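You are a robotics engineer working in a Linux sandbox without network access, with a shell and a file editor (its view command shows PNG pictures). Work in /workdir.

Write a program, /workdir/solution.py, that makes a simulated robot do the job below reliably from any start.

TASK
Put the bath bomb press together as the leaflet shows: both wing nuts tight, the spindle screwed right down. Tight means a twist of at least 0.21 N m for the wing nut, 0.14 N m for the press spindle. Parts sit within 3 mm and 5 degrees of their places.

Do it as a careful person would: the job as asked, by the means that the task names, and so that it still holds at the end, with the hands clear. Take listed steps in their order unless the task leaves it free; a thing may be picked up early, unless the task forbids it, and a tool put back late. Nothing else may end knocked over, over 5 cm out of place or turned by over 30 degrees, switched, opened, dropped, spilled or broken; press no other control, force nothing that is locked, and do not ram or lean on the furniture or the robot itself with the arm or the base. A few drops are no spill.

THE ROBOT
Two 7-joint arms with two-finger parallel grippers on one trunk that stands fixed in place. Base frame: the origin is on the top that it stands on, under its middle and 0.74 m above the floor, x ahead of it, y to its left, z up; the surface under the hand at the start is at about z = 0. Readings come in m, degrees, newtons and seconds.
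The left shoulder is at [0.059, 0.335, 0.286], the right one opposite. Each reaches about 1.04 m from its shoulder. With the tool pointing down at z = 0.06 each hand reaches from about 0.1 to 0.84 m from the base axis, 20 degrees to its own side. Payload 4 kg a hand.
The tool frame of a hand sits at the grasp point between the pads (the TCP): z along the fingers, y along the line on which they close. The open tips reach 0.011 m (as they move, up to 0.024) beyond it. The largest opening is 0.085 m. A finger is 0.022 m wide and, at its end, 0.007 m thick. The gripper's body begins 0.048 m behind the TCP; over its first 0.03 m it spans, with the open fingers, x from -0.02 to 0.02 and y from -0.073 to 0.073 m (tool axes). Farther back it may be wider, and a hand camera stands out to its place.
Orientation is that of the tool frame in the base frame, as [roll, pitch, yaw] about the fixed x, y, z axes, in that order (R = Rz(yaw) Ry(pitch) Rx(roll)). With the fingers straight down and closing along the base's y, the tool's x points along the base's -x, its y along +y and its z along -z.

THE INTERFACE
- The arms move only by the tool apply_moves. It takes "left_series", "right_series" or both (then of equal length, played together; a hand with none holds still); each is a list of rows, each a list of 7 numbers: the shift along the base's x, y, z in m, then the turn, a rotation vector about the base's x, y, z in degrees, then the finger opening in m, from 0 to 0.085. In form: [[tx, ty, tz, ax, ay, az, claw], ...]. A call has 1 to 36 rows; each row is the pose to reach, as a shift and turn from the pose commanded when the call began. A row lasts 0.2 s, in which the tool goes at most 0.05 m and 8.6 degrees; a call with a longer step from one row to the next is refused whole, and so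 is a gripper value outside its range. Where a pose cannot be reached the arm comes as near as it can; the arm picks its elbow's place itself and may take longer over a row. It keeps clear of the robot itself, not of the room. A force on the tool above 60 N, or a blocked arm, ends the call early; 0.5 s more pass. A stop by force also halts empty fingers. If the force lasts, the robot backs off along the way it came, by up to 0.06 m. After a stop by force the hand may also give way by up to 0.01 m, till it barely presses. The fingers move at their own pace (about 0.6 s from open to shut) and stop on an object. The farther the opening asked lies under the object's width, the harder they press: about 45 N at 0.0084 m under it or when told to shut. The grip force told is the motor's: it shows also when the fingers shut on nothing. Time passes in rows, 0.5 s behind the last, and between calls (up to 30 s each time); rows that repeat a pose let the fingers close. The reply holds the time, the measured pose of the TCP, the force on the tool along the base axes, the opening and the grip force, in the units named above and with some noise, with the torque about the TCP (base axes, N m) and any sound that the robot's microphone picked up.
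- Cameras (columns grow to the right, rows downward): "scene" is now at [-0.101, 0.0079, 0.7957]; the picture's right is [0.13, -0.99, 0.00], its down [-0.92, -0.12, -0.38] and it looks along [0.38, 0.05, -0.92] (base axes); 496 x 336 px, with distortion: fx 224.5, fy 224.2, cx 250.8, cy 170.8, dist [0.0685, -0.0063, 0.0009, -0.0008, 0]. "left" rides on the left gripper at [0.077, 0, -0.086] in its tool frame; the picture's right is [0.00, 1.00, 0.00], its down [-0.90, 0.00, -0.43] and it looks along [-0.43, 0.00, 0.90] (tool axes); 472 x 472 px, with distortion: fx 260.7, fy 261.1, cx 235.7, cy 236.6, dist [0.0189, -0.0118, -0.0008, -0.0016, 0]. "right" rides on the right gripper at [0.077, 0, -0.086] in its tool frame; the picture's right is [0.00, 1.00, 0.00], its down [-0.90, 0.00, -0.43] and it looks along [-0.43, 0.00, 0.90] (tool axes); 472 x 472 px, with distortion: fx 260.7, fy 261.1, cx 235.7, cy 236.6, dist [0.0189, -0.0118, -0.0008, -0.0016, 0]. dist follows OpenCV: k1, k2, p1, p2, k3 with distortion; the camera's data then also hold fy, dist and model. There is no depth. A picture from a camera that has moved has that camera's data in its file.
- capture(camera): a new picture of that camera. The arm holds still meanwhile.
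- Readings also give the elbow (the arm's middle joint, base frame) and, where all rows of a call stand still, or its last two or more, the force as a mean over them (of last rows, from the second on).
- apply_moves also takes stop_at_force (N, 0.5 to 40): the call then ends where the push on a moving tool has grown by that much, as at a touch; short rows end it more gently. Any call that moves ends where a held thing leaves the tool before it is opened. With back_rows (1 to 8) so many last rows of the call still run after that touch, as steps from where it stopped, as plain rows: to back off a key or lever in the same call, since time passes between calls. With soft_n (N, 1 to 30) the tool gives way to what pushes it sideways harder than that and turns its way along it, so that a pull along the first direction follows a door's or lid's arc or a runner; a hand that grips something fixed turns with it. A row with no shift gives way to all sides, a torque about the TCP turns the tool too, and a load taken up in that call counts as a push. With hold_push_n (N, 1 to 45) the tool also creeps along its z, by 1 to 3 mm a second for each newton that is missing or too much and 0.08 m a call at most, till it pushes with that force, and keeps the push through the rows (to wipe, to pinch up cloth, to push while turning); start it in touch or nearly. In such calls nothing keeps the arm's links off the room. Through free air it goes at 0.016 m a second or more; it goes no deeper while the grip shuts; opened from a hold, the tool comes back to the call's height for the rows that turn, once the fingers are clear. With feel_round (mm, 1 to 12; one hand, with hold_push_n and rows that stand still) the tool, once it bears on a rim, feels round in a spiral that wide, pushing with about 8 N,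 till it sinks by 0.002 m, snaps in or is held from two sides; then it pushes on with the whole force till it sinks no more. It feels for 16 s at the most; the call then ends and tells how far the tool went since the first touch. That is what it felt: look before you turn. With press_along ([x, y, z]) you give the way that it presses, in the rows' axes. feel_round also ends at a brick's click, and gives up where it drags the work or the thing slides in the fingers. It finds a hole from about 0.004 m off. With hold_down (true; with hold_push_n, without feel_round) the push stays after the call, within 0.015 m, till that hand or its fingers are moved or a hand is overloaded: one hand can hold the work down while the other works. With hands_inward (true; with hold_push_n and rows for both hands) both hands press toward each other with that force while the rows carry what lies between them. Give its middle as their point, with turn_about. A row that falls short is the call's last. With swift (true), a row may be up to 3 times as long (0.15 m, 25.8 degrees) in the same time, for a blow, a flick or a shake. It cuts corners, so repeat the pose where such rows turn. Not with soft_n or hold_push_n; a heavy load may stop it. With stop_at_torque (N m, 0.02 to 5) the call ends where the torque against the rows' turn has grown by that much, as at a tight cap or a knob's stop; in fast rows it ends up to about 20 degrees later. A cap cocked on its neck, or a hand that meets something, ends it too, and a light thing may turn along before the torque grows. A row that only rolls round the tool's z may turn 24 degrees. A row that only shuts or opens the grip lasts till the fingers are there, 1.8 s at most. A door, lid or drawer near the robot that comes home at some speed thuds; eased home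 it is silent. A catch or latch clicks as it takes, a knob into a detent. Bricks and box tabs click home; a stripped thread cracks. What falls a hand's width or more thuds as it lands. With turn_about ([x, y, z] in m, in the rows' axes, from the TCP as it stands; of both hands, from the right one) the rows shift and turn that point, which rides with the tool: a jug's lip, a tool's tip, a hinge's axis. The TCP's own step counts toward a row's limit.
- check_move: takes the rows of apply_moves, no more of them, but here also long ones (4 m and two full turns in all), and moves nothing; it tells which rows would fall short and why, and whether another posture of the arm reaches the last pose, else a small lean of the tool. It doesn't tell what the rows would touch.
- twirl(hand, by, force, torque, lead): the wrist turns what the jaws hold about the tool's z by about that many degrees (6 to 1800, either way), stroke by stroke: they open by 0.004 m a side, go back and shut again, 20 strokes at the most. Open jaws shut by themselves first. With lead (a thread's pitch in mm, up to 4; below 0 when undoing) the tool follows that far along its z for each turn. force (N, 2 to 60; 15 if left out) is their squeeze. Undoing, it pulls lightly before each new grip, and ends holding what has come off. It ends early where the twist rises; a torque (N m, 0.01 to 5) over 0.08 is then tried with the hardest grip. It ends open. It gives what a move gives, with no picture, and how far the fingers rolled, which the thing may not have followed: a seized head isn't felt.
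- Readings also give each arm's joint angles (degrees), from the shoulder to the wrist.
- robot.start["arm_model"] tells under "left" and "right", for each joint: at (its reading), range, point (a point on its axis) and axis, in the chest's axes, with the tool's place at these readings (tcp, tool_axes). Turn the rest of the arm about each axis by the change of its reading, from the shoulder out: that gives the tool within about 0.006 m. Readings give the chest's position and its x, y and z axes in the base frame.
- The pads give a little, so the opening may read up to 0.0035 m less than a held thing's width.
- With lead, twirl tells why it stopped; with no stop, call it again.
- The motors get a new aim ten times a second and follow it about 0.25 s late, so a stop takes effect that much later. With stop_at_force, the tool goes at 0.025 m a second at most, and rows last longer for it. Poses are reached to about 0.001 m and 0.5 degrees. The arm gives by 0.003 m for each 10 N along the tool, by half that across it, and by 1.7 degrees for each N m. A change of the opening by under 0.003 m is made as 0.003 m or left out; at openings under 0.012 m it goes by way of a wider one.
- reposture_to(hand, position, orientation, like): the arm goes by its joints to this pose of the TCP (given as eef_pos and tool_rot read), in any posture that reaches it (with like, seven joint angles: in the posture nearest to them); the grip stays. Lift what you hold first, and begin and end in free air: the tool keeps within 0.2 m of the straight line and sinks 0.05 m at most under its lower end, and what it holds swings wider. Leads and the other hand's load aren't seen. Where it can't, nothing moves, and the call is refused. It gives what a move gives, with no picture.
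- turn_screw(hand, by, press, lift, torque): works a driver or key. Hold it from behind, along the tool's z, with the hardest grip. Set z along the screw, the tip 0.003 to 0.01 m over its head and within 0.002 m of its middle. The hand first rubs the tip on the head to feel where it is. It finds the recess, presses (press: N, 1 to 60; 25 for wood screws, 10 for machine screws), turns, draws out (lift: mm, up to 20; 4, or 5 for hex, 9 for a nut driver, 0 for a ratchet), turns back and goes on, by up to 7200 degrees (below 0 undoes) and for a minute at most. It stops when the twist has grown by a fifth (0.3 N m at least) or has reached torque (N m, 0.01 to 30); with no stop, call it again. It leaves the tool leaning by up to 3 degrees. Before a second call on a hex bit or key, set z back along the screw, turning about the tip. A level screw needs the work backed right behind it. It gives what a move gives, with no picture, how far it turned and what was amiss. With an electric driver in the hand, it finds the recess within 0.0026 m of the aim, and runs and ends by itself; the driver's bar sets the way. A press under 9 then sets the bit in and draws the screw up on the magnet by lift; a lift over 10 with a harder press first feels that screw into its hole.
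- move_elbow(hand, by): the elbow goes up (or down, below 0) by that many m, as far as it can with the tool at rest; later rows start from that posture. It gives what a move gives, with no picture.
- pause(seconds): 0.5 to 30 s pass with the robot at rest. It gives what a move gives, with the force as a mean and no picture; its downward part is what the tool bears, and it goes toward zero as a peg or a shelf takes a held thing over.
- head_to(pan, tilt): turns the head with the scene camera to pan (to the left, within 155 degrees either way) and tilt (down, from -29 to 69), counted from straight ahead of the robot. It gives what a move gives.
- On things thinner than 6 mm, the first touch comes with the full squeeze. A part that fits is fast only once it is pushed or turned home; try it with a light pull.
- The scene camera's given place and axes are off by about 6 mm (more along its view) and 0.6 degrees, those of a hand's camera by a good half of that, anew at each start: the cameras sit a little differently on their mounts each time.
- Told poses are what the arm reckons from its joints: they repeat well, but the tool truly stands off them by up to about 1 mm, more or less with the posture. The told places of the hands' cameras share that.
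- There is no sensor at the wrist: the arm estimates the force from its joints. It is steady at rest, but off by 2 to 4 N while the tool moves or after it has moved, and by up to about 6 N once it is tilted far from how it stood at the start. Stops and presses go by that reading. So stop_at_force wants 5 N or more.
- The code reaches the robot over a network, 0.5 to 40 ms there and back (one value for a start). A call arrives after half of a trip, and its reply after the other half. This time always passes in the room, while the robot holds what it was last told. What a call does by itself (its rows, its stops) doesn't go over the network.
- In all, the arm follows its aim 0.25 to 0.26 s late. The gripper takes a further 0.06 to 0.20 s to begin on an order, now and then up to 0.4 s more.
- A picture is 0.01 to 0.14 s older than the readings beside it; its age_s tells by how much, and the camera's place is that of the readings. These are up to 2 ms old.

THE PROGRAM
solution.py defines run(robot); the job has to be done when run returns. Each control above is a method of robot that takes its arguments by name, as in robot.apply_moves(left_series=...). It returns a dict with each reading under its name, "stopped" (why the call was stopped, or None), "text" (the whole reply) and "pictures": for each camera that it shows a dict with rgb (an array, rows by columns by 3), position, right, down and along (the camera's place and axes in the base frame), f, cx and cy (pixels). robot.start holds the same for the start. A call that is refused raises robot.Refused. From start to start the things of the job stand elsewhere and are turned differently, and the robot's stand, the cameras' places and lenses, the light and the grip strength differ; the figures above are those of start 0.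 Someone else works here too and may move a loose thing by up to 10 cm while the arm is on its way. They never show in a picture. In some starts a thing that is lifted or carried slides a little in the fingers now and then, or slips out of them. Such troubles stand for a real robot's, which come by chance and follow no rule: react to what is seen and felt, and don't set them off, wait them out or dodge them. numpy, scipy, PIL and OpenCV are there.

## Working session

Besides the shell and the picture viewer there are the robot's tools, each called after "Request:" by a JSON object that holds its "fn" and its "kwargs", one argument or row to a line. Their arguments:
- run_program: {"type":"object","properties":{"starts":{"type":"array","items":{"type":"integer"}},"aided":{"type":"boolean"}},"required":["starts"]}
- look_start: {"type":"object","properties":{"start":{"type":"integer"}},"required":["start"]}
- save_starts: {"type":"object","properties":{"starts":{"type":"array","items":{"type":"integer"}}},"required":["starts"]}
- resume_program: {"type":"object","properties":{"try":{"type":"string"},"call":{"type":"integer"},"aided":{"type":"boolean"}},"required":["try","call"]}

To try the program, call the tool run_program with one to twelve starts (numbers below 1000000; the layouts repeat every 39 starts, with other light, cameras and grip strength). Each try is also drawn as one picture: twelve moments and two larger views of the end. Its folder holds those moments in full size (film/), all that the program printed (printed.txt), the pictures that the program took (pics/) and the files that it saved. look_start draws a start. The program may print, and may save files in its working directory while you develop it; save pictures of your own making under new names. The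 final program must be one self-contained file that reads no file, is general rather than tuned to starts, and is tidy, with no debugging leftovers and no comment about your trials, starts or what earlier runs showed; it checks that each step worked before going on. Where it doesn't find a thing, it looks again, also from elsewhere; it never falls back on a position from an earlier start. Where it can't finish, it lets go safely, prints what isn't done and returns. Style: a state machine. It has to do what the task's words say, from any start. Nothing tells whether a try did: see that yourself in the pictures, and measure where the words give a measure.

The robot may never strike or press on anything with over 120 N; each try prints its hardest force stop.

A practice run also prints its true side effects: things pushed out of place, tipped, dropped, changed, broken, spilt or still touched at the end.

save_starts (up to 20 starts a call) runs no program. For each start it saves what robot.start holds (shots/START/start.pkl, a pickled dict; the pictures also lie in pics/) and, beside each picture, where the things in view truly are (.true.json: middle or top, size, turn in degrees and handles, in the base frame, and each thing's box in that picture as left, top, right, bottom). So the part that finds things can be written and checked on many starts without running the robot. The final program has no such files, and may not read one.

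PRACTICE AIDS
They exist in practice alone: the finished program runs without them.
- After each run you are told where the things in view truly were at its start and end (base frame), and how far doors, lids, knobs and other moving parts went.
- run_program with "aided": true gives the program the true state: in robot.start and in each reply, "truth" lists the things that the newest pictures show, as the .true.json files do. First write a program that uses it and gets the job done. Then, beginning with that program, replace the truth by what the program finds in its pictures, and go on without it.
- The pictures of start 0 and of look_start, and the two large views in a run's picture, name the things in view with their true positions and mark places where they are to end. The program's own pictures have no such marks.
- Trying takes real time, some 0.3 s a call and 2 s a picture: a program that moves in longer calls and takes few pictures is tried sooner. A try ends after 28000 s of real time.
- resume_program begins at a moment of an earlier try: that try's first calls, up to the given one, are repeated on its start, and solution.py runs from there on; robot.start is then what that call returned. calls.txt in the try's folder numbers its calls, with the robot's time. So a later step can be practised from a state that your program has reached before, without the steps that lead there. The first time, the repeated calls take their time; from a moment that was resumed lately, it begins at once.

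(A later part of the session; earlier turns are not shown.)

View /tmp/m.png

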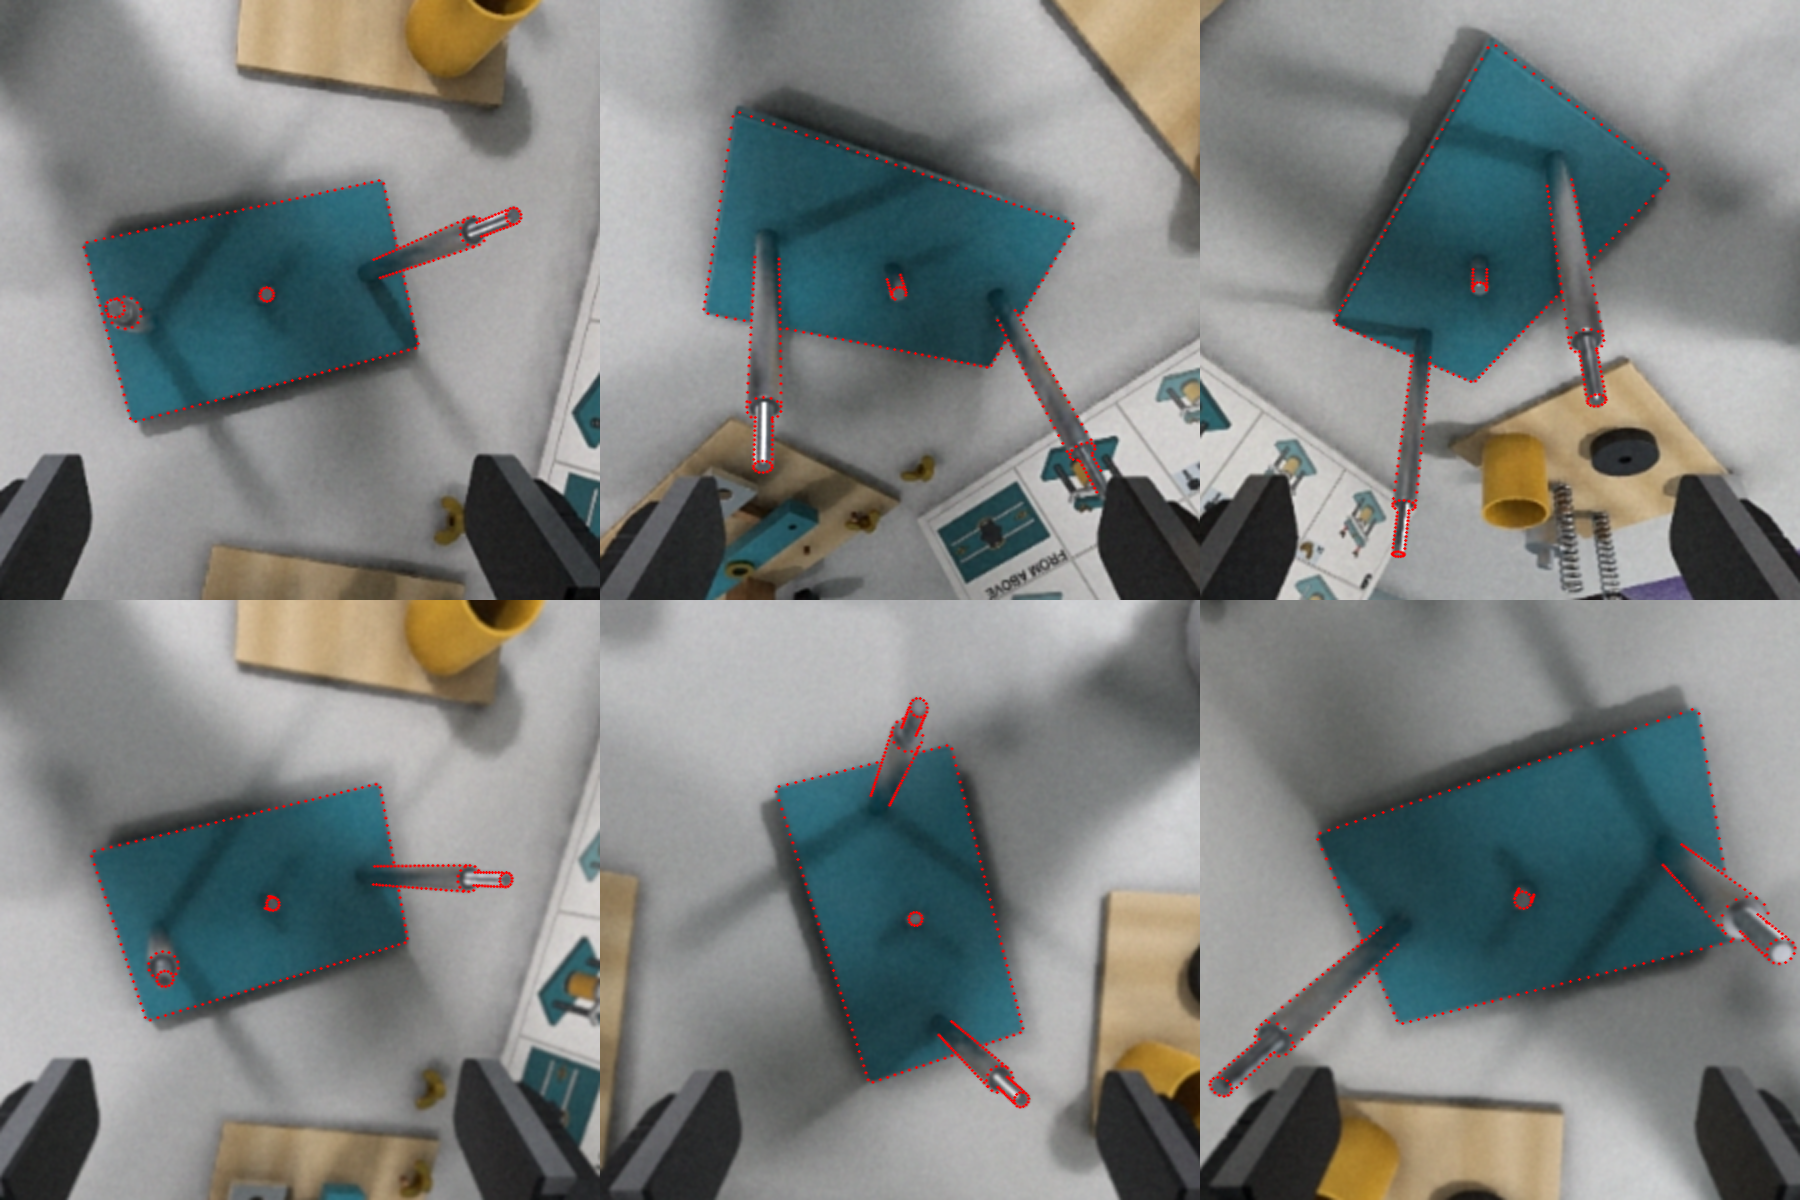

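```bash
cd /workdir; ls -la . src dev runs; wc -l src/*.py dev/*.py
```

```text
.:
total 60
drwxr-xr-x  8 agent agent  4096 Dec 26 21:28 .
drwxr-xr-x 22 root  root   4096 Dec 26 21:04 ..
drwxr-xr-x  2 agent agent  4096 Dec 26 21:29 dev
drwxr-xr-x  2 agent agent  4096 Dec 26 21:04 pics
drwxr-xr-x  7 agent agent  4096 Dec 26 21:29 runs
drwxr-xr-x 41 agent agent  4096 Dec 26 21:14 shots
-rw-r--r--  1 agent agent 21385 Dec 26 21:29 solution.py
drwxr-xr-x  2 agent agent  4096 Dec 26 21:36 src
drwxr-xr-x  3 agent agent  4096 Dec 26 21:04 start0

dev:
total 60
drwxr-xr-x 2 agent agent 4096 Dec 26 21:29 .
drwxr-xr-x 8 agent agent 4096 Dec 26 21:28 ..
-rw-r--r-- 1 agent agent  322 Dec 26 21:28 build.py
-rw-r--r-- 1 agent agent 2064 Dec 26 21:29 devtools.py
-rw-r--r-- 1 agent agent  432 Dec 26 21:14 e1.py
-rw-r--r-- 1 agent agent 1560 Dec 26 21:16 e2.py
-rw-r--r-- 1 agent agent 1167 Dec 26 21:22 e3.py
-rw-r--r-- 1 agent agent 1290 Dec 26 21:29 e4.py
-rw-r--r-- 1 agent agent  779 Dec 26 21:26 fingerS.pkl
-rw-r--r-- 1 agent agent 5780 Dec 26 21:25 fingers.py
-rw-r--r-- 1 agent agent 1763 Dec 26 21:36 load.py
-rw-r--r-- 1 agent agent  866 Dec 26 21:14 montage.py
-rw-r--r-- 1 agent agent  326 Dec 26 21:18 pk.py
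-rw-r--r-- 1 agent agent 2808 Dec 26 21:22 xlib.py

runs:
total 28
drwxr-xr-x 7 agent agent 4096 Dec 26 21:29 .
drwxr-xr-x 8 agent agent 4096 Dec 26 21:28 ..
drwxr-xr-x 3 agent agent 4096 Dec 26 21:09 002_start1
drwxr-xr-x 4 agent agent 4096 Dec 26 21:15 004_start0
drwxr-xr-x 4 agent agent 4096 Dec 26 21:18 005_start0
drwxr-xr-x 4 agent agent 4096 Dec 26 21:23 006_start0
drwxr-xr-x 4 agent agent 4096 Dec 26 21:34 007_start0

src:
total 48
drwxr-xr-x 2 agent agent 4096 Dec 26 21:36 .
drwxr-xr-x 8 agent agent 4096 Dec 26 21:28 ..
-rw-r--r-- 1 agent agent  174 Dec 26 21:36 00_head.py
-rw-r--r-- 1 agent agent 5970 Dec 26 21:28 10_geometry.py
-rw-r--r-- 1 agent agent 4327 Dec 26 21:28 20_hand.py
-rw-r--r-- 1 agent agent 9661 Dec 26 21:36 30_vision.py
-rw-r--r-- 1 agent agent 7564 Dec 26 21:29 50_arm.py
   10 src/00_head.py
  174 src/10_geometry.py
   88 src/20_hand.py
  196 src/30_vision.py
  179 src/50_arm.py
    8 dev/build.py
   40 dev/devtools.py
   12 dev/e1.py
   34 dev/e2.py
   24 dev/e3.py
   27 dev/e4.py
   97 dev/fingers.py
   30 dev/load.py
   15 dev/montage.py
    7 dev/pk.py
   53 dev/xlib.py
  994 total
```

```bash
cd /workdir; cat src/00_head.py src/10_geometry.py src/20_hand.py
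```

```text
"""Assembles the bath bomb press."""

import functools
import itertools
import math
import typing

import cv2
import numpy as np
from scipy.spatial.transform import Rotation
# ---------------------------------------------------------------- geometry
# Lengths are in mm, angles in degrees; a pose is a 4 x 4 matrix.

X, Y, Z = np.eye(3)


def unit(v):
    return v / np.maximum(np.linalg.norm(v, axis=-1, keepdims=True), 1e-9)


def turn(vector):
    return Rotation.from_rotvec(np.asarray(vector, float), degrees=True).as_matrix()


def turn_of(matrix):
    return Rotation.from_matrix(matrix).as_rotvec(degrees=True)


def pose(place=(0, 0, 0), axes=None):
    result = np.eye(4)
    result[:3, 3] = place
    if axes is not None:
        result[:3, :3] = axes
    return result


def spun(vector):
    return pose(axes=turn(vector))


def inverse(p):
    return pose(-p[:3, :3].T @ p[:3, 3], p[:3, :3].T)


def carry(p, points):
    return np.asarray(points, float) @ p[:3, :3].T + p[:3, 3]


def shifted(p, shift):
    return pose(p[:3, 3] + shift, p[:3, :3])


def apart(a, b):
    """Distance and angle between two poses."""
    return (np.linalg.norm(a[:3, 3] - b[:3, 3]),
            np.linalg.norm(turn_of(a[:3, :3] @ b[:3, :3].T)))


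def between(a, b, share):
    return pose(a[:3, 3] + share * (b[:3, 3] - a[:3, 3]),
                turn(share * turn_of(b[:3, :3] @ a[:3, :3].T)) @ a[:3, :3])


def line(a, b, step, angle=8.0):
    """Poses on the straight way from a (left out) to b."""
    distance, swing = apart(a, b)
    count = max(1, math.ceil(max(distance / step, swing / angle)))
    return [between(a, b, k / count) for k in range(1, count + 1)]


def tilt_of(p):
    return math.degrees(math.acos(np.clip(p[2, 2], -1, 1)))


def yaw_of(p):
    return math.degrees(math.atan2(p[1, 0], p[0, 0]))


def wrap(angle, period=360.0):
    return (angle + period / 2) % period - period / 2


def swing_onto(a, b):
    """The least turn that takes direction a to direction b."""
    axis = np.cross(a, b)
    if np.linalg.norm(axis) < 1e-9 and a @ b < 0:
        return turn(180 * unit(np.cross(a, X if abs(a[0]) < 0.9 else Y)))
    return turn(unit(axis) * math.degrees(math.atan2(np.linalg.norm(axis), a @ b)))


def pointing_down(yaw):
    """Tool axes with the fingers straight down and the camera on the side of yaw."""
    return turn(Z * yaw) @ np.diag([1.0, -1.0, -1.0])


class Solid:
    """A box, or a cylinder about its z (a tube if it has a bore)."""

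    def __init__(self, frame, half, is_round=False, bore=0.0):
        self.frame, self.half = frame, np.asarray(half, float)
        self.is_round, self.bore = is_round, bore

    def at(self, p):
        return Solid(p @ self.frame, self.half, self.is_round, self.bore)

    def local(self, points):
        return (points - self.frame[:3, 3]) @ self.frame[:3, :3]

    def distance(self, points):
        q = self.local(points)
        if self.is_round:
            radius = np.hypot(q[..., 0], q[..., 1])
            radial = radius - self.half[0]
            if self.bore:
                radial = np.maximum(radial, self.bore - radius)
            q = np.stack([radial, np.abs(q[..., 2]) - self.half[2]], -1)
        else:
            q = np.abs(q) - self.half
        return np.linalg.norm(np.maximum(q, 0), axis=-1) + np.minimum(q.max(-1), 0)

    def hides(self, points, eye, slack=0.0):
        """Which of the points does the solid, shrunk by slack, hide from the eye?"""
        start = self.local(points)
        way = self.local(eye) - start
        way[np.abs(way) < 1e-9] = 1e-9
        half = np.maximum(self.half - slack, 0.01)
        flat = slice(2, 3) if self.is_round else slice(0, 3)
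        ends = np.stack([(sign * half[flat] - start[:, flat]) / way[:, flat] for sign in (-1, 1)])
        enter, leave = np.maximum(ends.min(0).max(1), 0), np.minimum(ends.max(0).min(1), 1)
        if not self.is_round:
            return enter < leave
        a, b = (way[:, :2] ** 2).sum(1), (way[:, :2] * start[:, :2]).sum(1)

        def crossing(radius):
            root = np.sqrt(np.maximum(b * b - a * ((start[:, :2] ** 2).sum(1) - radius ** 2), 0))
            return (-b - root) / a, (-b + root) / a

        first, last = crossing(half[0])
        enter, leave = np.maximum(enter, first), np.minimum(leave, last)
        if not self.bore:
            return enter < leave
        first, last = crossing(self.bore + slack)
        return (enter < leave) & ((enter < first) | (leave > last))

    def skin(self, spacing):
        """Points all over the surface."""
        def marks(h):
            return np.linspace(-h, h, max(2, math.ceil(2 * h / spacing) + 1))

        if self.is_round:
            radius, height = self.half[0], self.half[2]
            rings = [(radius, z) for z in marks(height)]
            rings += [(r, z) for r in np.arange(radius - spacing, self.bore, -spacing)
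                      for z in (-height, height)]
            points = np.concatenate([circle(r, z, max(6, math.ceil(6.3 * r / spacing)))
                                     for r, z in rings])
        else:
            points = np.stack(np.meshgrid(*map(marks, self.half)), -1).reshape(-1, 3)
            points = points[(np.abs(points) >= self.half - 1e-6).any(1)]
        return carry(self.frame, points)


def circle(radius, z, count):
    angles = np.arange(count) * 2 * np.pi / count
    return np.stack([radius * np.cos(angles), radius * np.sin(angles), np.full(count, z)], -1)


def box(xs, ys, zs):
    spans = np.array([xs, ys, zs], float)
    return Solid(pose(spans.mean(1)), np.abs(spans[:, 1] - spans[:, 0]) / 2)


def cylinder(radius, low, high, x=0.0, y=0.0, bore=0.0):
    return Solid(pose((x, y, (low + high) / 2)), (radius, radius, (high - low) / 2), True, bore)


def clearance(points, solids, limit=40.0):
    """The least distance from the points to the solids, up to a limit."""
    middle = (points.min(0) + points.max(0)) / 2
    reach = np.linalg.norm(points.max(0) - middle)
    for solid in solids:
        if solid.distance(middle) < reach + limit:
            limit = min(limit, solid.distance(points).min())
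    return limit
# ---------------------------------------------------------------- the robot's shape and reach

FULL_OPENING = 85.0


def tip_reach(opening):
    """How far the fingertips stand beyond the TCP."""
    return math.sqrt(57.0 ** 2 - (opening / 2 - 6) ** 2) - 32.8


def finger_solids(opening):
    inner, tip = opening / 2, tip_reach(opening)
    spans = [((-11, 11), (inner, inner + 7.5), (tip - 38, tip)),
             ((-9, 9), (inner + 7, inner + 14), (tip - 40, tip - 7)),
             ((-20, 20), (max(inner - 1, 5), inner + 31), (tip - 55, tip - 37)),
             ((-20, 20), (8, 62 + opening / 7), (-92, tip - 52))]
    return [box(xs, side * np.array(ys), zs) for xs, ys, zs in spans for side in (-1, 1)]


BODY_SOLIDS = [box((-20, 20), (-22, 22), (-60, -48)), box((-30, 30), (-43, 43), (-102, -58)),
               cylinder(39, -150, -100), cylinder(46, -350, -150),
               box((62, 99), (-15, 15), (-116, -79)), box((36, 66), (-8, 8), (-124, -100)),
               box((36, 80), (-48, 48), (-162, -133)), box((-59, -36), (-19, 19), (-119, -80))]


@functools.lru_cache(maxsize=None)
def hand_skin(opening):
    """Surface points of the hand in the tool frame: of the pads, and of all the rest."""
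    fingers = finger_solids(opening)
    return (np.concatenate([s.skin(4) for s in fingers[:4]]),
            np.concatenate([s.skin(9) for s in fingers[4:]] + [s.skin(13) for s in BODY_SOLIDS]))


def euler_zyz(r):
    """Angles about z, y and z, of the two sets the one whose last is nearer to 0."""
    first, last = math.atan2(r[1, 2], r[0, 2]), math.atan2(r[2, 1], -r[2, 0])
    angles = np.degrees([first, math.acos(np.clip(r[2, 2], -1, 1)), last])
    return angles if abs(angles[2]) <= 90 else wrap(angles * [1, -1, 1] + [180, 0, 180])


class Chain:
    """An arm's kinematics: three joints at the shoulder, an elbow, three at the wrist."""

    def __init__(self, model, chest):
        self.points, self.axes = [], []
        moved = chest
        for point, axis, angle in zip(model["point"], model["axis"], model["at"]):
            point, axis = 1000 * np.array(point), unit(np.array(axis))
            self.points.append(carry(moved, point))
            self.axes.append(moved[:3, :3] @ axis)
            moved = moved @ pose(point) @ spun(-angle * axis) @ pose(-point)
        self.stretched = moved @ pose(1000 * np.array(model["tcp"]), np.array(model["tool_axes"]).T)
        self.limits = np.array(model["range"], float)
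        self.signs = np.sign(np.sum(self.axes, axis=1))
        self.shoulder = np.array([*self.points[0][:2], self.points[1][2]])
        self.upper = self.points[3][2] - self.points[1][2]
        self.fore = self.points[5][2] - self.points[3][2]
        self.hand = self.stretched[2, 3] - self.points[5][2]

    def tool(self, joints):
        moved = np.eye(4)
        for point, axis, angle in zip(self.points, self.axes, joints):
            moved = moved @ pose(point) @ spun(angle * axis) @ pose(-point)
        return moved @ self.stretched

    def solve(self, tool, swivel):
        """Joint angles and forearm ends, with the elbow swivelled from the top; or None."""
        wrist = tool[:3, 3] - self.hand * tool[:3, 2]
        span = np.linalg.norm(wrist - self.shoulder)
        along = (wrist - self.shoulder) / span
        foot = (self.upper ** 2 - self.fore ** 2 + span ** 2) / (2 * span)
        if foot >= self.upper:
            return None
        up = turn(along * swivel) @ unit(Z - along * along[2])
        elbow = self.shoulder + along * foot + up * math.sqrt(self.upper ** 2 - foot ** 2)
        upper, fore = unit(elbow - self.shoulder), unit(wrist - elbow)
        hinge = unit(np.cross(upper, fore))
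        at_shoulder = np.stack([np.cross(hinge, upper), hinge, upper], 1)
        at_elbow = np.stack([np.cross(hinge, fore), hinge, fore], 1)
        at_wrist = at_elbow.T @ tool[:3, :3] @ self.stretched[:3, :3].T
        bend = math.degrees(math.acos(np.clip(upper @ fore, -1, 1)))
        joints = np.r_[euler_zyz(at_shoulder), bend, -euler_zyz(at_wrist.T)[::-1]]
        return joints * self.signs, elbow, wrist

    def slack(self, joints):
        """Degrees left to the nearest end of a joint's range."""
        room = np.minimum(joints - self.limits[:, 0], self.limits[:, 1] - joints)
        return min(room.min(), joints[3] - 20)
```

```bash
cd /workdir; cat src/30_vision.py src/50_arm.py
```

```text
# ---------------------------------------------------------------- pictures and model fitting

def ramp(value, low, high):
    return np.clip((value - low) / (high - low), 0, 1)


def sample(image, pixels):
    """The image's values at the pixels, between pixel centres too."""
    flat = pixels.reshape(-1, 2).astype(np.float32)
    count = len(flat)
    flat = np.resize(flat, (count // 1024 + 1, 1024, 2))
    values = cv2.remap(image, flat, None, cv2.INTER_LINEAR, borderMode=cv2.BORDER_REPLICATE)
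    return values.reshape(-1, *image.shape[2:])[:count].reshape(*pixels.shape[:-1], *image.shape[2:])


def told_camera(picture):
    return pose(1000 * np.array(picture["position"]),
                np.array([picture["right"], picture["down"], picture["along"]]).T)


def white_of(picture):
    """The colour of the bare table, which fills most of the picture's middle."""
    height, width = picture["rgb"].shape[:2]
    pixels = picture["rgb"][height // 6:height * 5 // 6, width // 6:width * 5 // 6]
    pixels = pixels.reshape(-1, 3).astype(float) + 1
    pixels = pixels[pixels.sum(1) > np.median(pixels.sum(1))]
    tints = pixels / pixels.sum(1, keepdims=True)
    plain = np.abs(tints - np.median(tints, 0)).sum(1)
    return np.median(pixels[plain <= np.median(plain)], 0)


class View:
    """A white-balanced picture with its camera's pose and the solids that block it."""

    def __init__(self, picture, camera, white, blinds=()):
        self.camera, self.eye, self.blinds = camera, camera[:3, 3], list(blinds)
        self.focal = np.array([picture["f"], picture.get("fy", picture["f"])])
        self.centre = np.array([picture["cx"], picture["cy"]])
        self.lens = np.array(picture.get("dist", np.zeros(5)), float)
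        self.size = np.array(picture["rgb"].shape[1::-1])
        self.rgb = cv2.GaussianBlur((picture["rgb"] / white).astype(np.float32), (0, 0), 0.6)

    def project(self, points):
        local = (points - self.eye) @ self.camera[:3, :3]
        depth = np.maximum(local[..., 2], 1.0)
        u, v = (np.clip(local[..., k] / depth, -1.6, 1.6) for k in (0, 1))
        k1, k2, p1, p2 = self.lens[:4]
        square = u * u + v * v
        gain = 1 + square * (k1 + k2 * square)
        return np.stack([u * gain + 2 * p1 * u * v + p2 * (square + 2 * u * u),
                         v * gain + 2 * p2 * u * v + p1 * (square + 2 * v * v)], -1) * self.focal + self.centre

    def within(self, pixels, border=3):
        return ((pixels > border) & (pixels < self.size - 1 - border)).all(-1)

    def across(self, points, tangents):
        """The pixels of edge points and the picture's directions across the edges there."""
        pixels = self.project(points)
        along = unit(self.project(points + 0.2 * tangents) - pixels)
        return pixels, np.stack([along[..., 1], -along[..., 0]], -1)

    def hues(self):
        """How much each pixel looks like each kind of surface, from 0 to 1."""
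        red, green, blue = np.moveaxis(cv2.GaussianBlur(self.rgb, (0, 0), 0.7), -1, 0)
        light = (red + green + blue) / 3
        warm = (red - blue) / (red + blue + 0.06)
        cool = (green + blue - 2 * red) / (green + blue + 2 * red + 0.12)
        return {"teal": ramp(cool, 0.10, 0.25),
                "yellow": ramp(warm, 0.38, 0.52),
                "wood": ramp(warm, 0.10, 0.18) * ramp(warm, 0.52, 0.42),
                "dark": ramp(light, 0.5, 0.36) * ramp(np.abs(warm), 0.25, 0.15),
                "steel": ramp(np.abs(warm), 0.2, 0.1) * ramp(light, 0.15, 0.3)}

    def edge_near(self, pixels, normals, reach, hue):
        """For each pixel the offset along its normal to the likeliest edge, and that edge's clarity."""
        offsets = np.arange(-reach - 2, reach + 2.01, 0.5)
        lines = pixels[:, None] + normals[:, None] * offsets[:, None]
        side = normals[:, None, ::-1] * [1, -1]
        profile = sum(sample(self.rgb, lines + k * side) for k in (-1, 0, 1)) / 3
        slope = np.linalg.norm(profile[:, 3:-1] - profile[:, 1:-3], axis=-1)
        clarity = slope[:, 2:-2] / (profile[:, 4:-4].mean(-1) + 0.25)
        merit = np.sqrt(clarity) * np.exp(-0.5 * (offsets[4:-4] / reach) ** 2)
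        if hue:
            member = sample(self.hues[hue], lines)
            merit *= 0.4 + np.abs(member[:, 8:] - member[:, :-8])
        merit *= (slope[:, 2:-2] >= slope[:, 1:-3]) & (slope[:, 2:-2] > slope[:, 3:-1])
        rows, best = np.arange(len(pixels)), merit.argmax(1)
        a, b, c = (slope[rows, best + k] for k in (1, 2, 3))
        offset = offsets[best + 4] + np.clip(0.25 * (a - c) / np.minimum(a - 2 * b + c, -1e-6), -0.5, 0.5)
        return offset, np.where(merit[rows, best] > 0, ramp(clarity[rows, best], 0.04, 0.14), 0)


# An edge sample is a row of seven: point, tangent and a radius. With a radius, the point
# lies on a cylinder's axis and stands for its outline on one side, as a camera sees it.

def stroke(corners, spacing=4.0):
    rows = []
    for a, b in itertools.pairwise(np.asarray(corners, float)):
        count = max(1, round(np.linalg.norm(b - a) / spacing))
        rows += [[*(a + (b - a) * (k + 0.5) / count), *unit(b - a), 0] for k in range(count)]
    return np.array(rows)


def rim(radius, z, x=0.0, y=0.0, spacing=3.0):
    points = circle(radius, z, max(14, round(6.3 * radius / spacing)))
    return np.c_[points + [x, y, 0], np.cross(Z, points) / radius, np.zeros(len(points))]


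def flanks(radius, low, high, x=0.0, spacing=3.0):
    axis = stroke([(x, 0, low), (x, 0, high)], spacing)[:, :6]
    return np.concatenate([np.c_[axis, np.full(len(axis), side * radius)] for side in (-1, 1)])


def oblong(half_x, half_y, z, x=0.0, y=0.0, spacing=5.0):
    signs = [(-1, -1), (1, -1), (1, 1), (-1, 1), (-1, -1)]
    return stroke([(x + a * half_x, y + b * half_y, z) for a, b in signs], spacing)


class Shape:
    """A part's solids, the edges that show in a picture, and its colour."""

    def __init__(self, solids, edges, hue=None):
        self.solids, self.edges, self.hue = solids, np.concatenate(edges), hue

    def at(self, p):
        return [solid.at(p) for solid in self.solids]

    def skin(self):
        return np.concatenate([solid.skin(5) for solid in self.solids])

    def outline(self, p, view, others=()):
        """Points and tangents of the edges that the view shows of the shape at pose p."""
        points, tangents = carry(p, self.edges[:, :3]), self.edges[:, 3:6] @ p[:3, :3].T
        radius = self.edges[:, 6:]
        toward = view.eye - points
        toward -= tangents * (toward * tangents).sum(1, keepdims=True)
        lean = np.abs(radius) / np.maximum(np.linalg.norm(toward, axis=1, keepdims=True), 1e-6)
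        points = points + np.abs(radius) * np.minimum(lean, 1) * unit(toward)
        points += radius * np.sqrt(np.maximum(1 - lean ** 2, 0)) * np.cross(tangents, unit(toward))
        seen = (lean[:, 0] < 0.7) & view.within(view.project(points))
        seen &= np.linalg.norm(np.cross(tangents, unit(view.eye - points)), axis=1) > 0.2
        for solids, slack in ((self.at(p), 0.35), (view.blinds, -1.0), (others, 0.35)):
            for solid in solids:
                seen[seen] = ~solid.hides(points[seen], view.eye, slack)
        return points[seen], tangents[seen]


class Fit(typing.NamedTuple):
    pose: np.ndarray
    support: float
    count: int


def pixel_rates(view, points, normals, centre):
    """How the points' pixels move along the normals with a shift and a turn about the centre."""
    pixels = view.project(points)
    shift = np.stack([((view.project(points + 0.1 * axis) - pixels) * normals).sum(1) / 0.1
                      for axis in (X, Y, Z)], 1)
    return np.c_[shift, np.radians(np.cross(points - centre, shift))]


def fit(shape, start, views, spread, reaches=(6, 4, 2.5, 1.5, 1.5), others=(), axes=None, prior=None):
    """Draws a shape's edges onto the pictures' edges.

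    spread tells how far the pose may stray from the prior: three shifts and three turns,
    along the given axes. The fit's support is the share of the edges that were found.
    """
    prior = start if prior is None else prior
    frame = np.kron(np.eye(2), np.eye(3) if axes is None else axes)
    stiffness = frame @ np.diag(1 / np.square(spread)) @ frame.T
    p, support, count = start, 0.0, 0
    for reach in reaches:
        rates, offsets, clarity = [], [], []
        for view in views:
            points, tangents = shape.outline(p, view, others)
            if len(points):
                pixels, normals = view.across(points, tangents)
                offset, clear = view.edge_near(pixels, normals, reach, shape.hue)
                rates.append(pixel_rates(view, points, normals, p[:3, 3]))
                offsets.append(offset)
                clarity.append(clear)
        if not rates:
            return Fit(p, 0.0, 0)
        rates, offsets, clarity = map(np.concatenate, (rates, offsets, clarity))
        strayed = np.r_[p[:3, 3] - prior[:3, 3], turn_of(p[:3, :3] @ prior[:3, :3].T)]
        change = np.zeros(6)
        for scale in (reach, reach / 2, reach / 3, reach / 3):
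            weights = clarity / (1 + ((offsets - rates @ change) / scale) ** 2) / scale ** 2 / 4
            change = np.linalg.solve(rates.T @ (weights[:, None] * rates) + stiffness,
                                     rates.T @ (weights * offsets) - stiffness @ strayed)
        p = pose(p[:3, 3] + change[:3], turn(change[3:]) @ p[:3, :3])
        support = float(np.mean(clarity * np.exp(-0.5 * ((offsets - rates @ change) / 0.6) ** 2)))
        count = len(offsets)
    return Fit(p, support, count)
# ---------------------------------------------------------------- moving an arm

SWIVELS = (0, 15, -15, 30, -30, 45, -45)
JOINT_SLACK = 7.0


class Setback(Exception):
    """A step did not go as it should; the state machine looks again and retries."""


def rows_of(poses, start, opening):
    return [[*((p[:3, 3] - start[:3, 3]) / 1000).tolist(),
             *turn_of(p[:3, :3] @ start[:3, :3].T).tolist(), opening / 1000] for p in poses]


class Arm:
    def __init__(self, rig, side):
        self.rig, self.side = rig, side
        start = rig.robot.start
        chest = pose(1000 * np.array(start["chest position"]), np.array(start["chest axes"]).T)
        self.chain = Chain(start["arm_model"][side], chest)
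        self.opening = FULL_OPENING
        self.mount = np.eye(4)
        self.load = None

    def reading(self, name):
        return np.array(self.rig.readings[f"{self.side}_{name}"], float)

    @property
    def pose(self):
        axes = Rotation.from_euler("xyz", self.reading("tool_rot"), degrees=True).as_matrix()
        return pose(1000 * self.reading("eef_pos"), axes)

    @property
    def joints(self):
        return self.reading("joint angles")

    @property
    def width(self):
        return 1000 * float(self.reading("gripper_width"))

    def play(self, poses, **options):
        """Goes through the poses, one a row; tells why it stopped, if it did."""
        start, aim = self.pose, self.pose
        while poses:
            count = 1
            while count < min(36, len(poses)) and apart(poses[count], aim)[1] < 170:
                count += 1
            rows = rows_of(poses[:count], aim, self.opening)
            stopped = self.rig.call("apply_moves", **{self.side + "_series": rows}, **options)
            if stopped:
                return stopped
            aim, poses = poses[count - 1], poses[count:]
        return None

    def move(self, goal, step=25.0, **options):
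        return self.play(line(self.pose, goal, step), **options)

    def can_play(self, poses):
        every = math.ceil(len(poses) / 36)
        rows = rows_of(poses[::-1][::every][::-1], self.pose, self.opening)
        try:
            reply = self.rig.robot.check_move(**{self.side + "_series": rows})
        except self.rig.robot.Refused:
            return False
        return "short" not in reply["text"]

    def gap(self, tool, solids, opening=None, load=None):
        """How near the hand, with the points of its load, comes to the solids."""
        skins = hand_skin(round(self.width if opening is None else opening))
        return min(clearance(carry(tool, points), solids)
                   for points in (*skins, *([] if load is None else [load])))

    def posture(self, tools, solids):
        """An elbow swivel at which all the poses are in reach, and the first one's joints."""
        for swivel in SWIVELS:
            found = []
            for tool in tools:
                solved = self.chain.solve(tool, swivel)
                if solved is None or self.chain.slack(solved[0]) < JOINT_SLACK:
                    break
                if found and np.abs(solved[0] - found[-1]).max() > 80:
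                    break
                if clearance(np.linspace(solved[1], solved[2], 8), solids, 70) < 60:
                    break
                found.append(solved[0])
            else:
                return swivel, found[0]
        return None

    def sweep(self, a, joints_a, b, joints_b):
        """Poses from a to b along which the joints turn evenly."""
        ends = [(p, self.chain.tool(q)) for p, q in ((a, joints_a), (b, joints_b))]
        errors = [pose(p[:3, 3] - m[:3, 3], p[:3, :3] @ m[:3, :3].T) for p, m in ends]
        way = []
        for share in np.linspace(0, 1, 13):
            model = self.chain.tool(joints_a + share * (joints_b - joints_a))
            error = between(*errors, share)
            place = model[:3, 3] + error[:3, 3]
            place[2] = a[2, 3] + share * (b[2, 3] - a[2, 3])
            way.append(pose(place, error[:3, :3] @ model[:3, :3]))
        return way

    def routes(self, goal, swivel, solids, load):
        """Clear ways to the goal, lowest first: up, across and down."""
        start = self.pose
        margin = min(20.0, self.gap(start, solids, load=load) - 1, self.gap(goal, solids, load=load) - 1)
        lowest = min(start[2, 3], goal[2, 3])
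        for height in np.arange(lowest, 440, 30):
            a, b = (shifted(p, Z * max(0, height - p[2, 3])) for p in (start, goal))
            solved = self.chain.solve(b, swivel)
            if solved is None or self.chain.slack(solved[0]) < 2:
                continue
            across = self.sweep(a, self.joints, b, solved[0])
            corners = [start, *across, goal]
            if all(self.gap(p, solids, load=load) >= margin
                   for pair in itertools.pairwise(corners) for p in line(*pair, 20.0)):
                yield corners, solved[0]

    def follow(self, corners, step):
        """The way through the corners as rows no longer than step."""
        fine = [p for pair in itertools.pairwise(corners) for p in line(*pair, step / 4, 2.0)]
        kept = [corners[0]]
        for here, after in zip(fine, fine[1:]):
            distance, swing = apart(after, kept[-1])
            if distance > step or swing > 8.0:
                kept.append(here)
        return [*kept[1:], corners[-1]]

    def repose(self, goal, joints):
        angles = Rotation.from_matrix(goal[:3, :3]).as_euler("xyz", degrees=True)
        try:
            self.rig.call("reposture_to", hand=self.side, position=(goal[:3, 3] / 1000).tolist(),
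                          orientation=angles.tolist(), like=joints.tolist())
        except self.rig.robot.Refused:
            return False
        return True

    def travel(self, goal, solids, then=(), load=None):
        """Goes round the solids to the goal, in a posture that also serves the poses after it."""
        planned = self.posture([goal, *then], solids)
        if planned is None:
            raise Setback(f"the {self.side} arm cannot reach its goal")
        swivel, joints = planned
        step = 40.0 if load is None else 28.0
        for corners, _ in itertools.islice(self.routes(goal, swivel, solids, load), 3):
            way = self.follow(corners, step)
            if self.can_play([*way, *then]):
                self.play(way)
                break
        else:
            self.detour(goal, swivel, solids, load)
        distance, swing = apart(self.pose, goal)
        if distance > 5 or swing > 3:
            raise Setback(f"the {self.side} arm did not arrive")

    def detour(self, goal, swivel, solids, load):
        """Changes the posture high above the work, then comes down to the goal."""
        print('    DETOUR', self.side, self.joints, self.chain.solve(goal, swivel)[0])
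        for height in (340, 400, 300):
            a, b = (shifted(p, Z * max(0, height - p[2, 3])) for p in (self.pose, goal))
            solved = self.chain.solve(b, swivel)
            if solved is not None:
                self.move(a)
                if self.repose(b, solved[0]):
                    self.move(goal)
                    return


class Rig:
    """The robot, with its newest readings."""

    def __init__(self, robot):
        self.robot, self.readings = robot, robot.start
        self.left, self.right = Arm(self, "left"), Arm(self, "right")

    def call(self, name, **arguments):
        self.readings = getattr(self.robot, name)(**arguments)
        return self.readings["stopped"]
```

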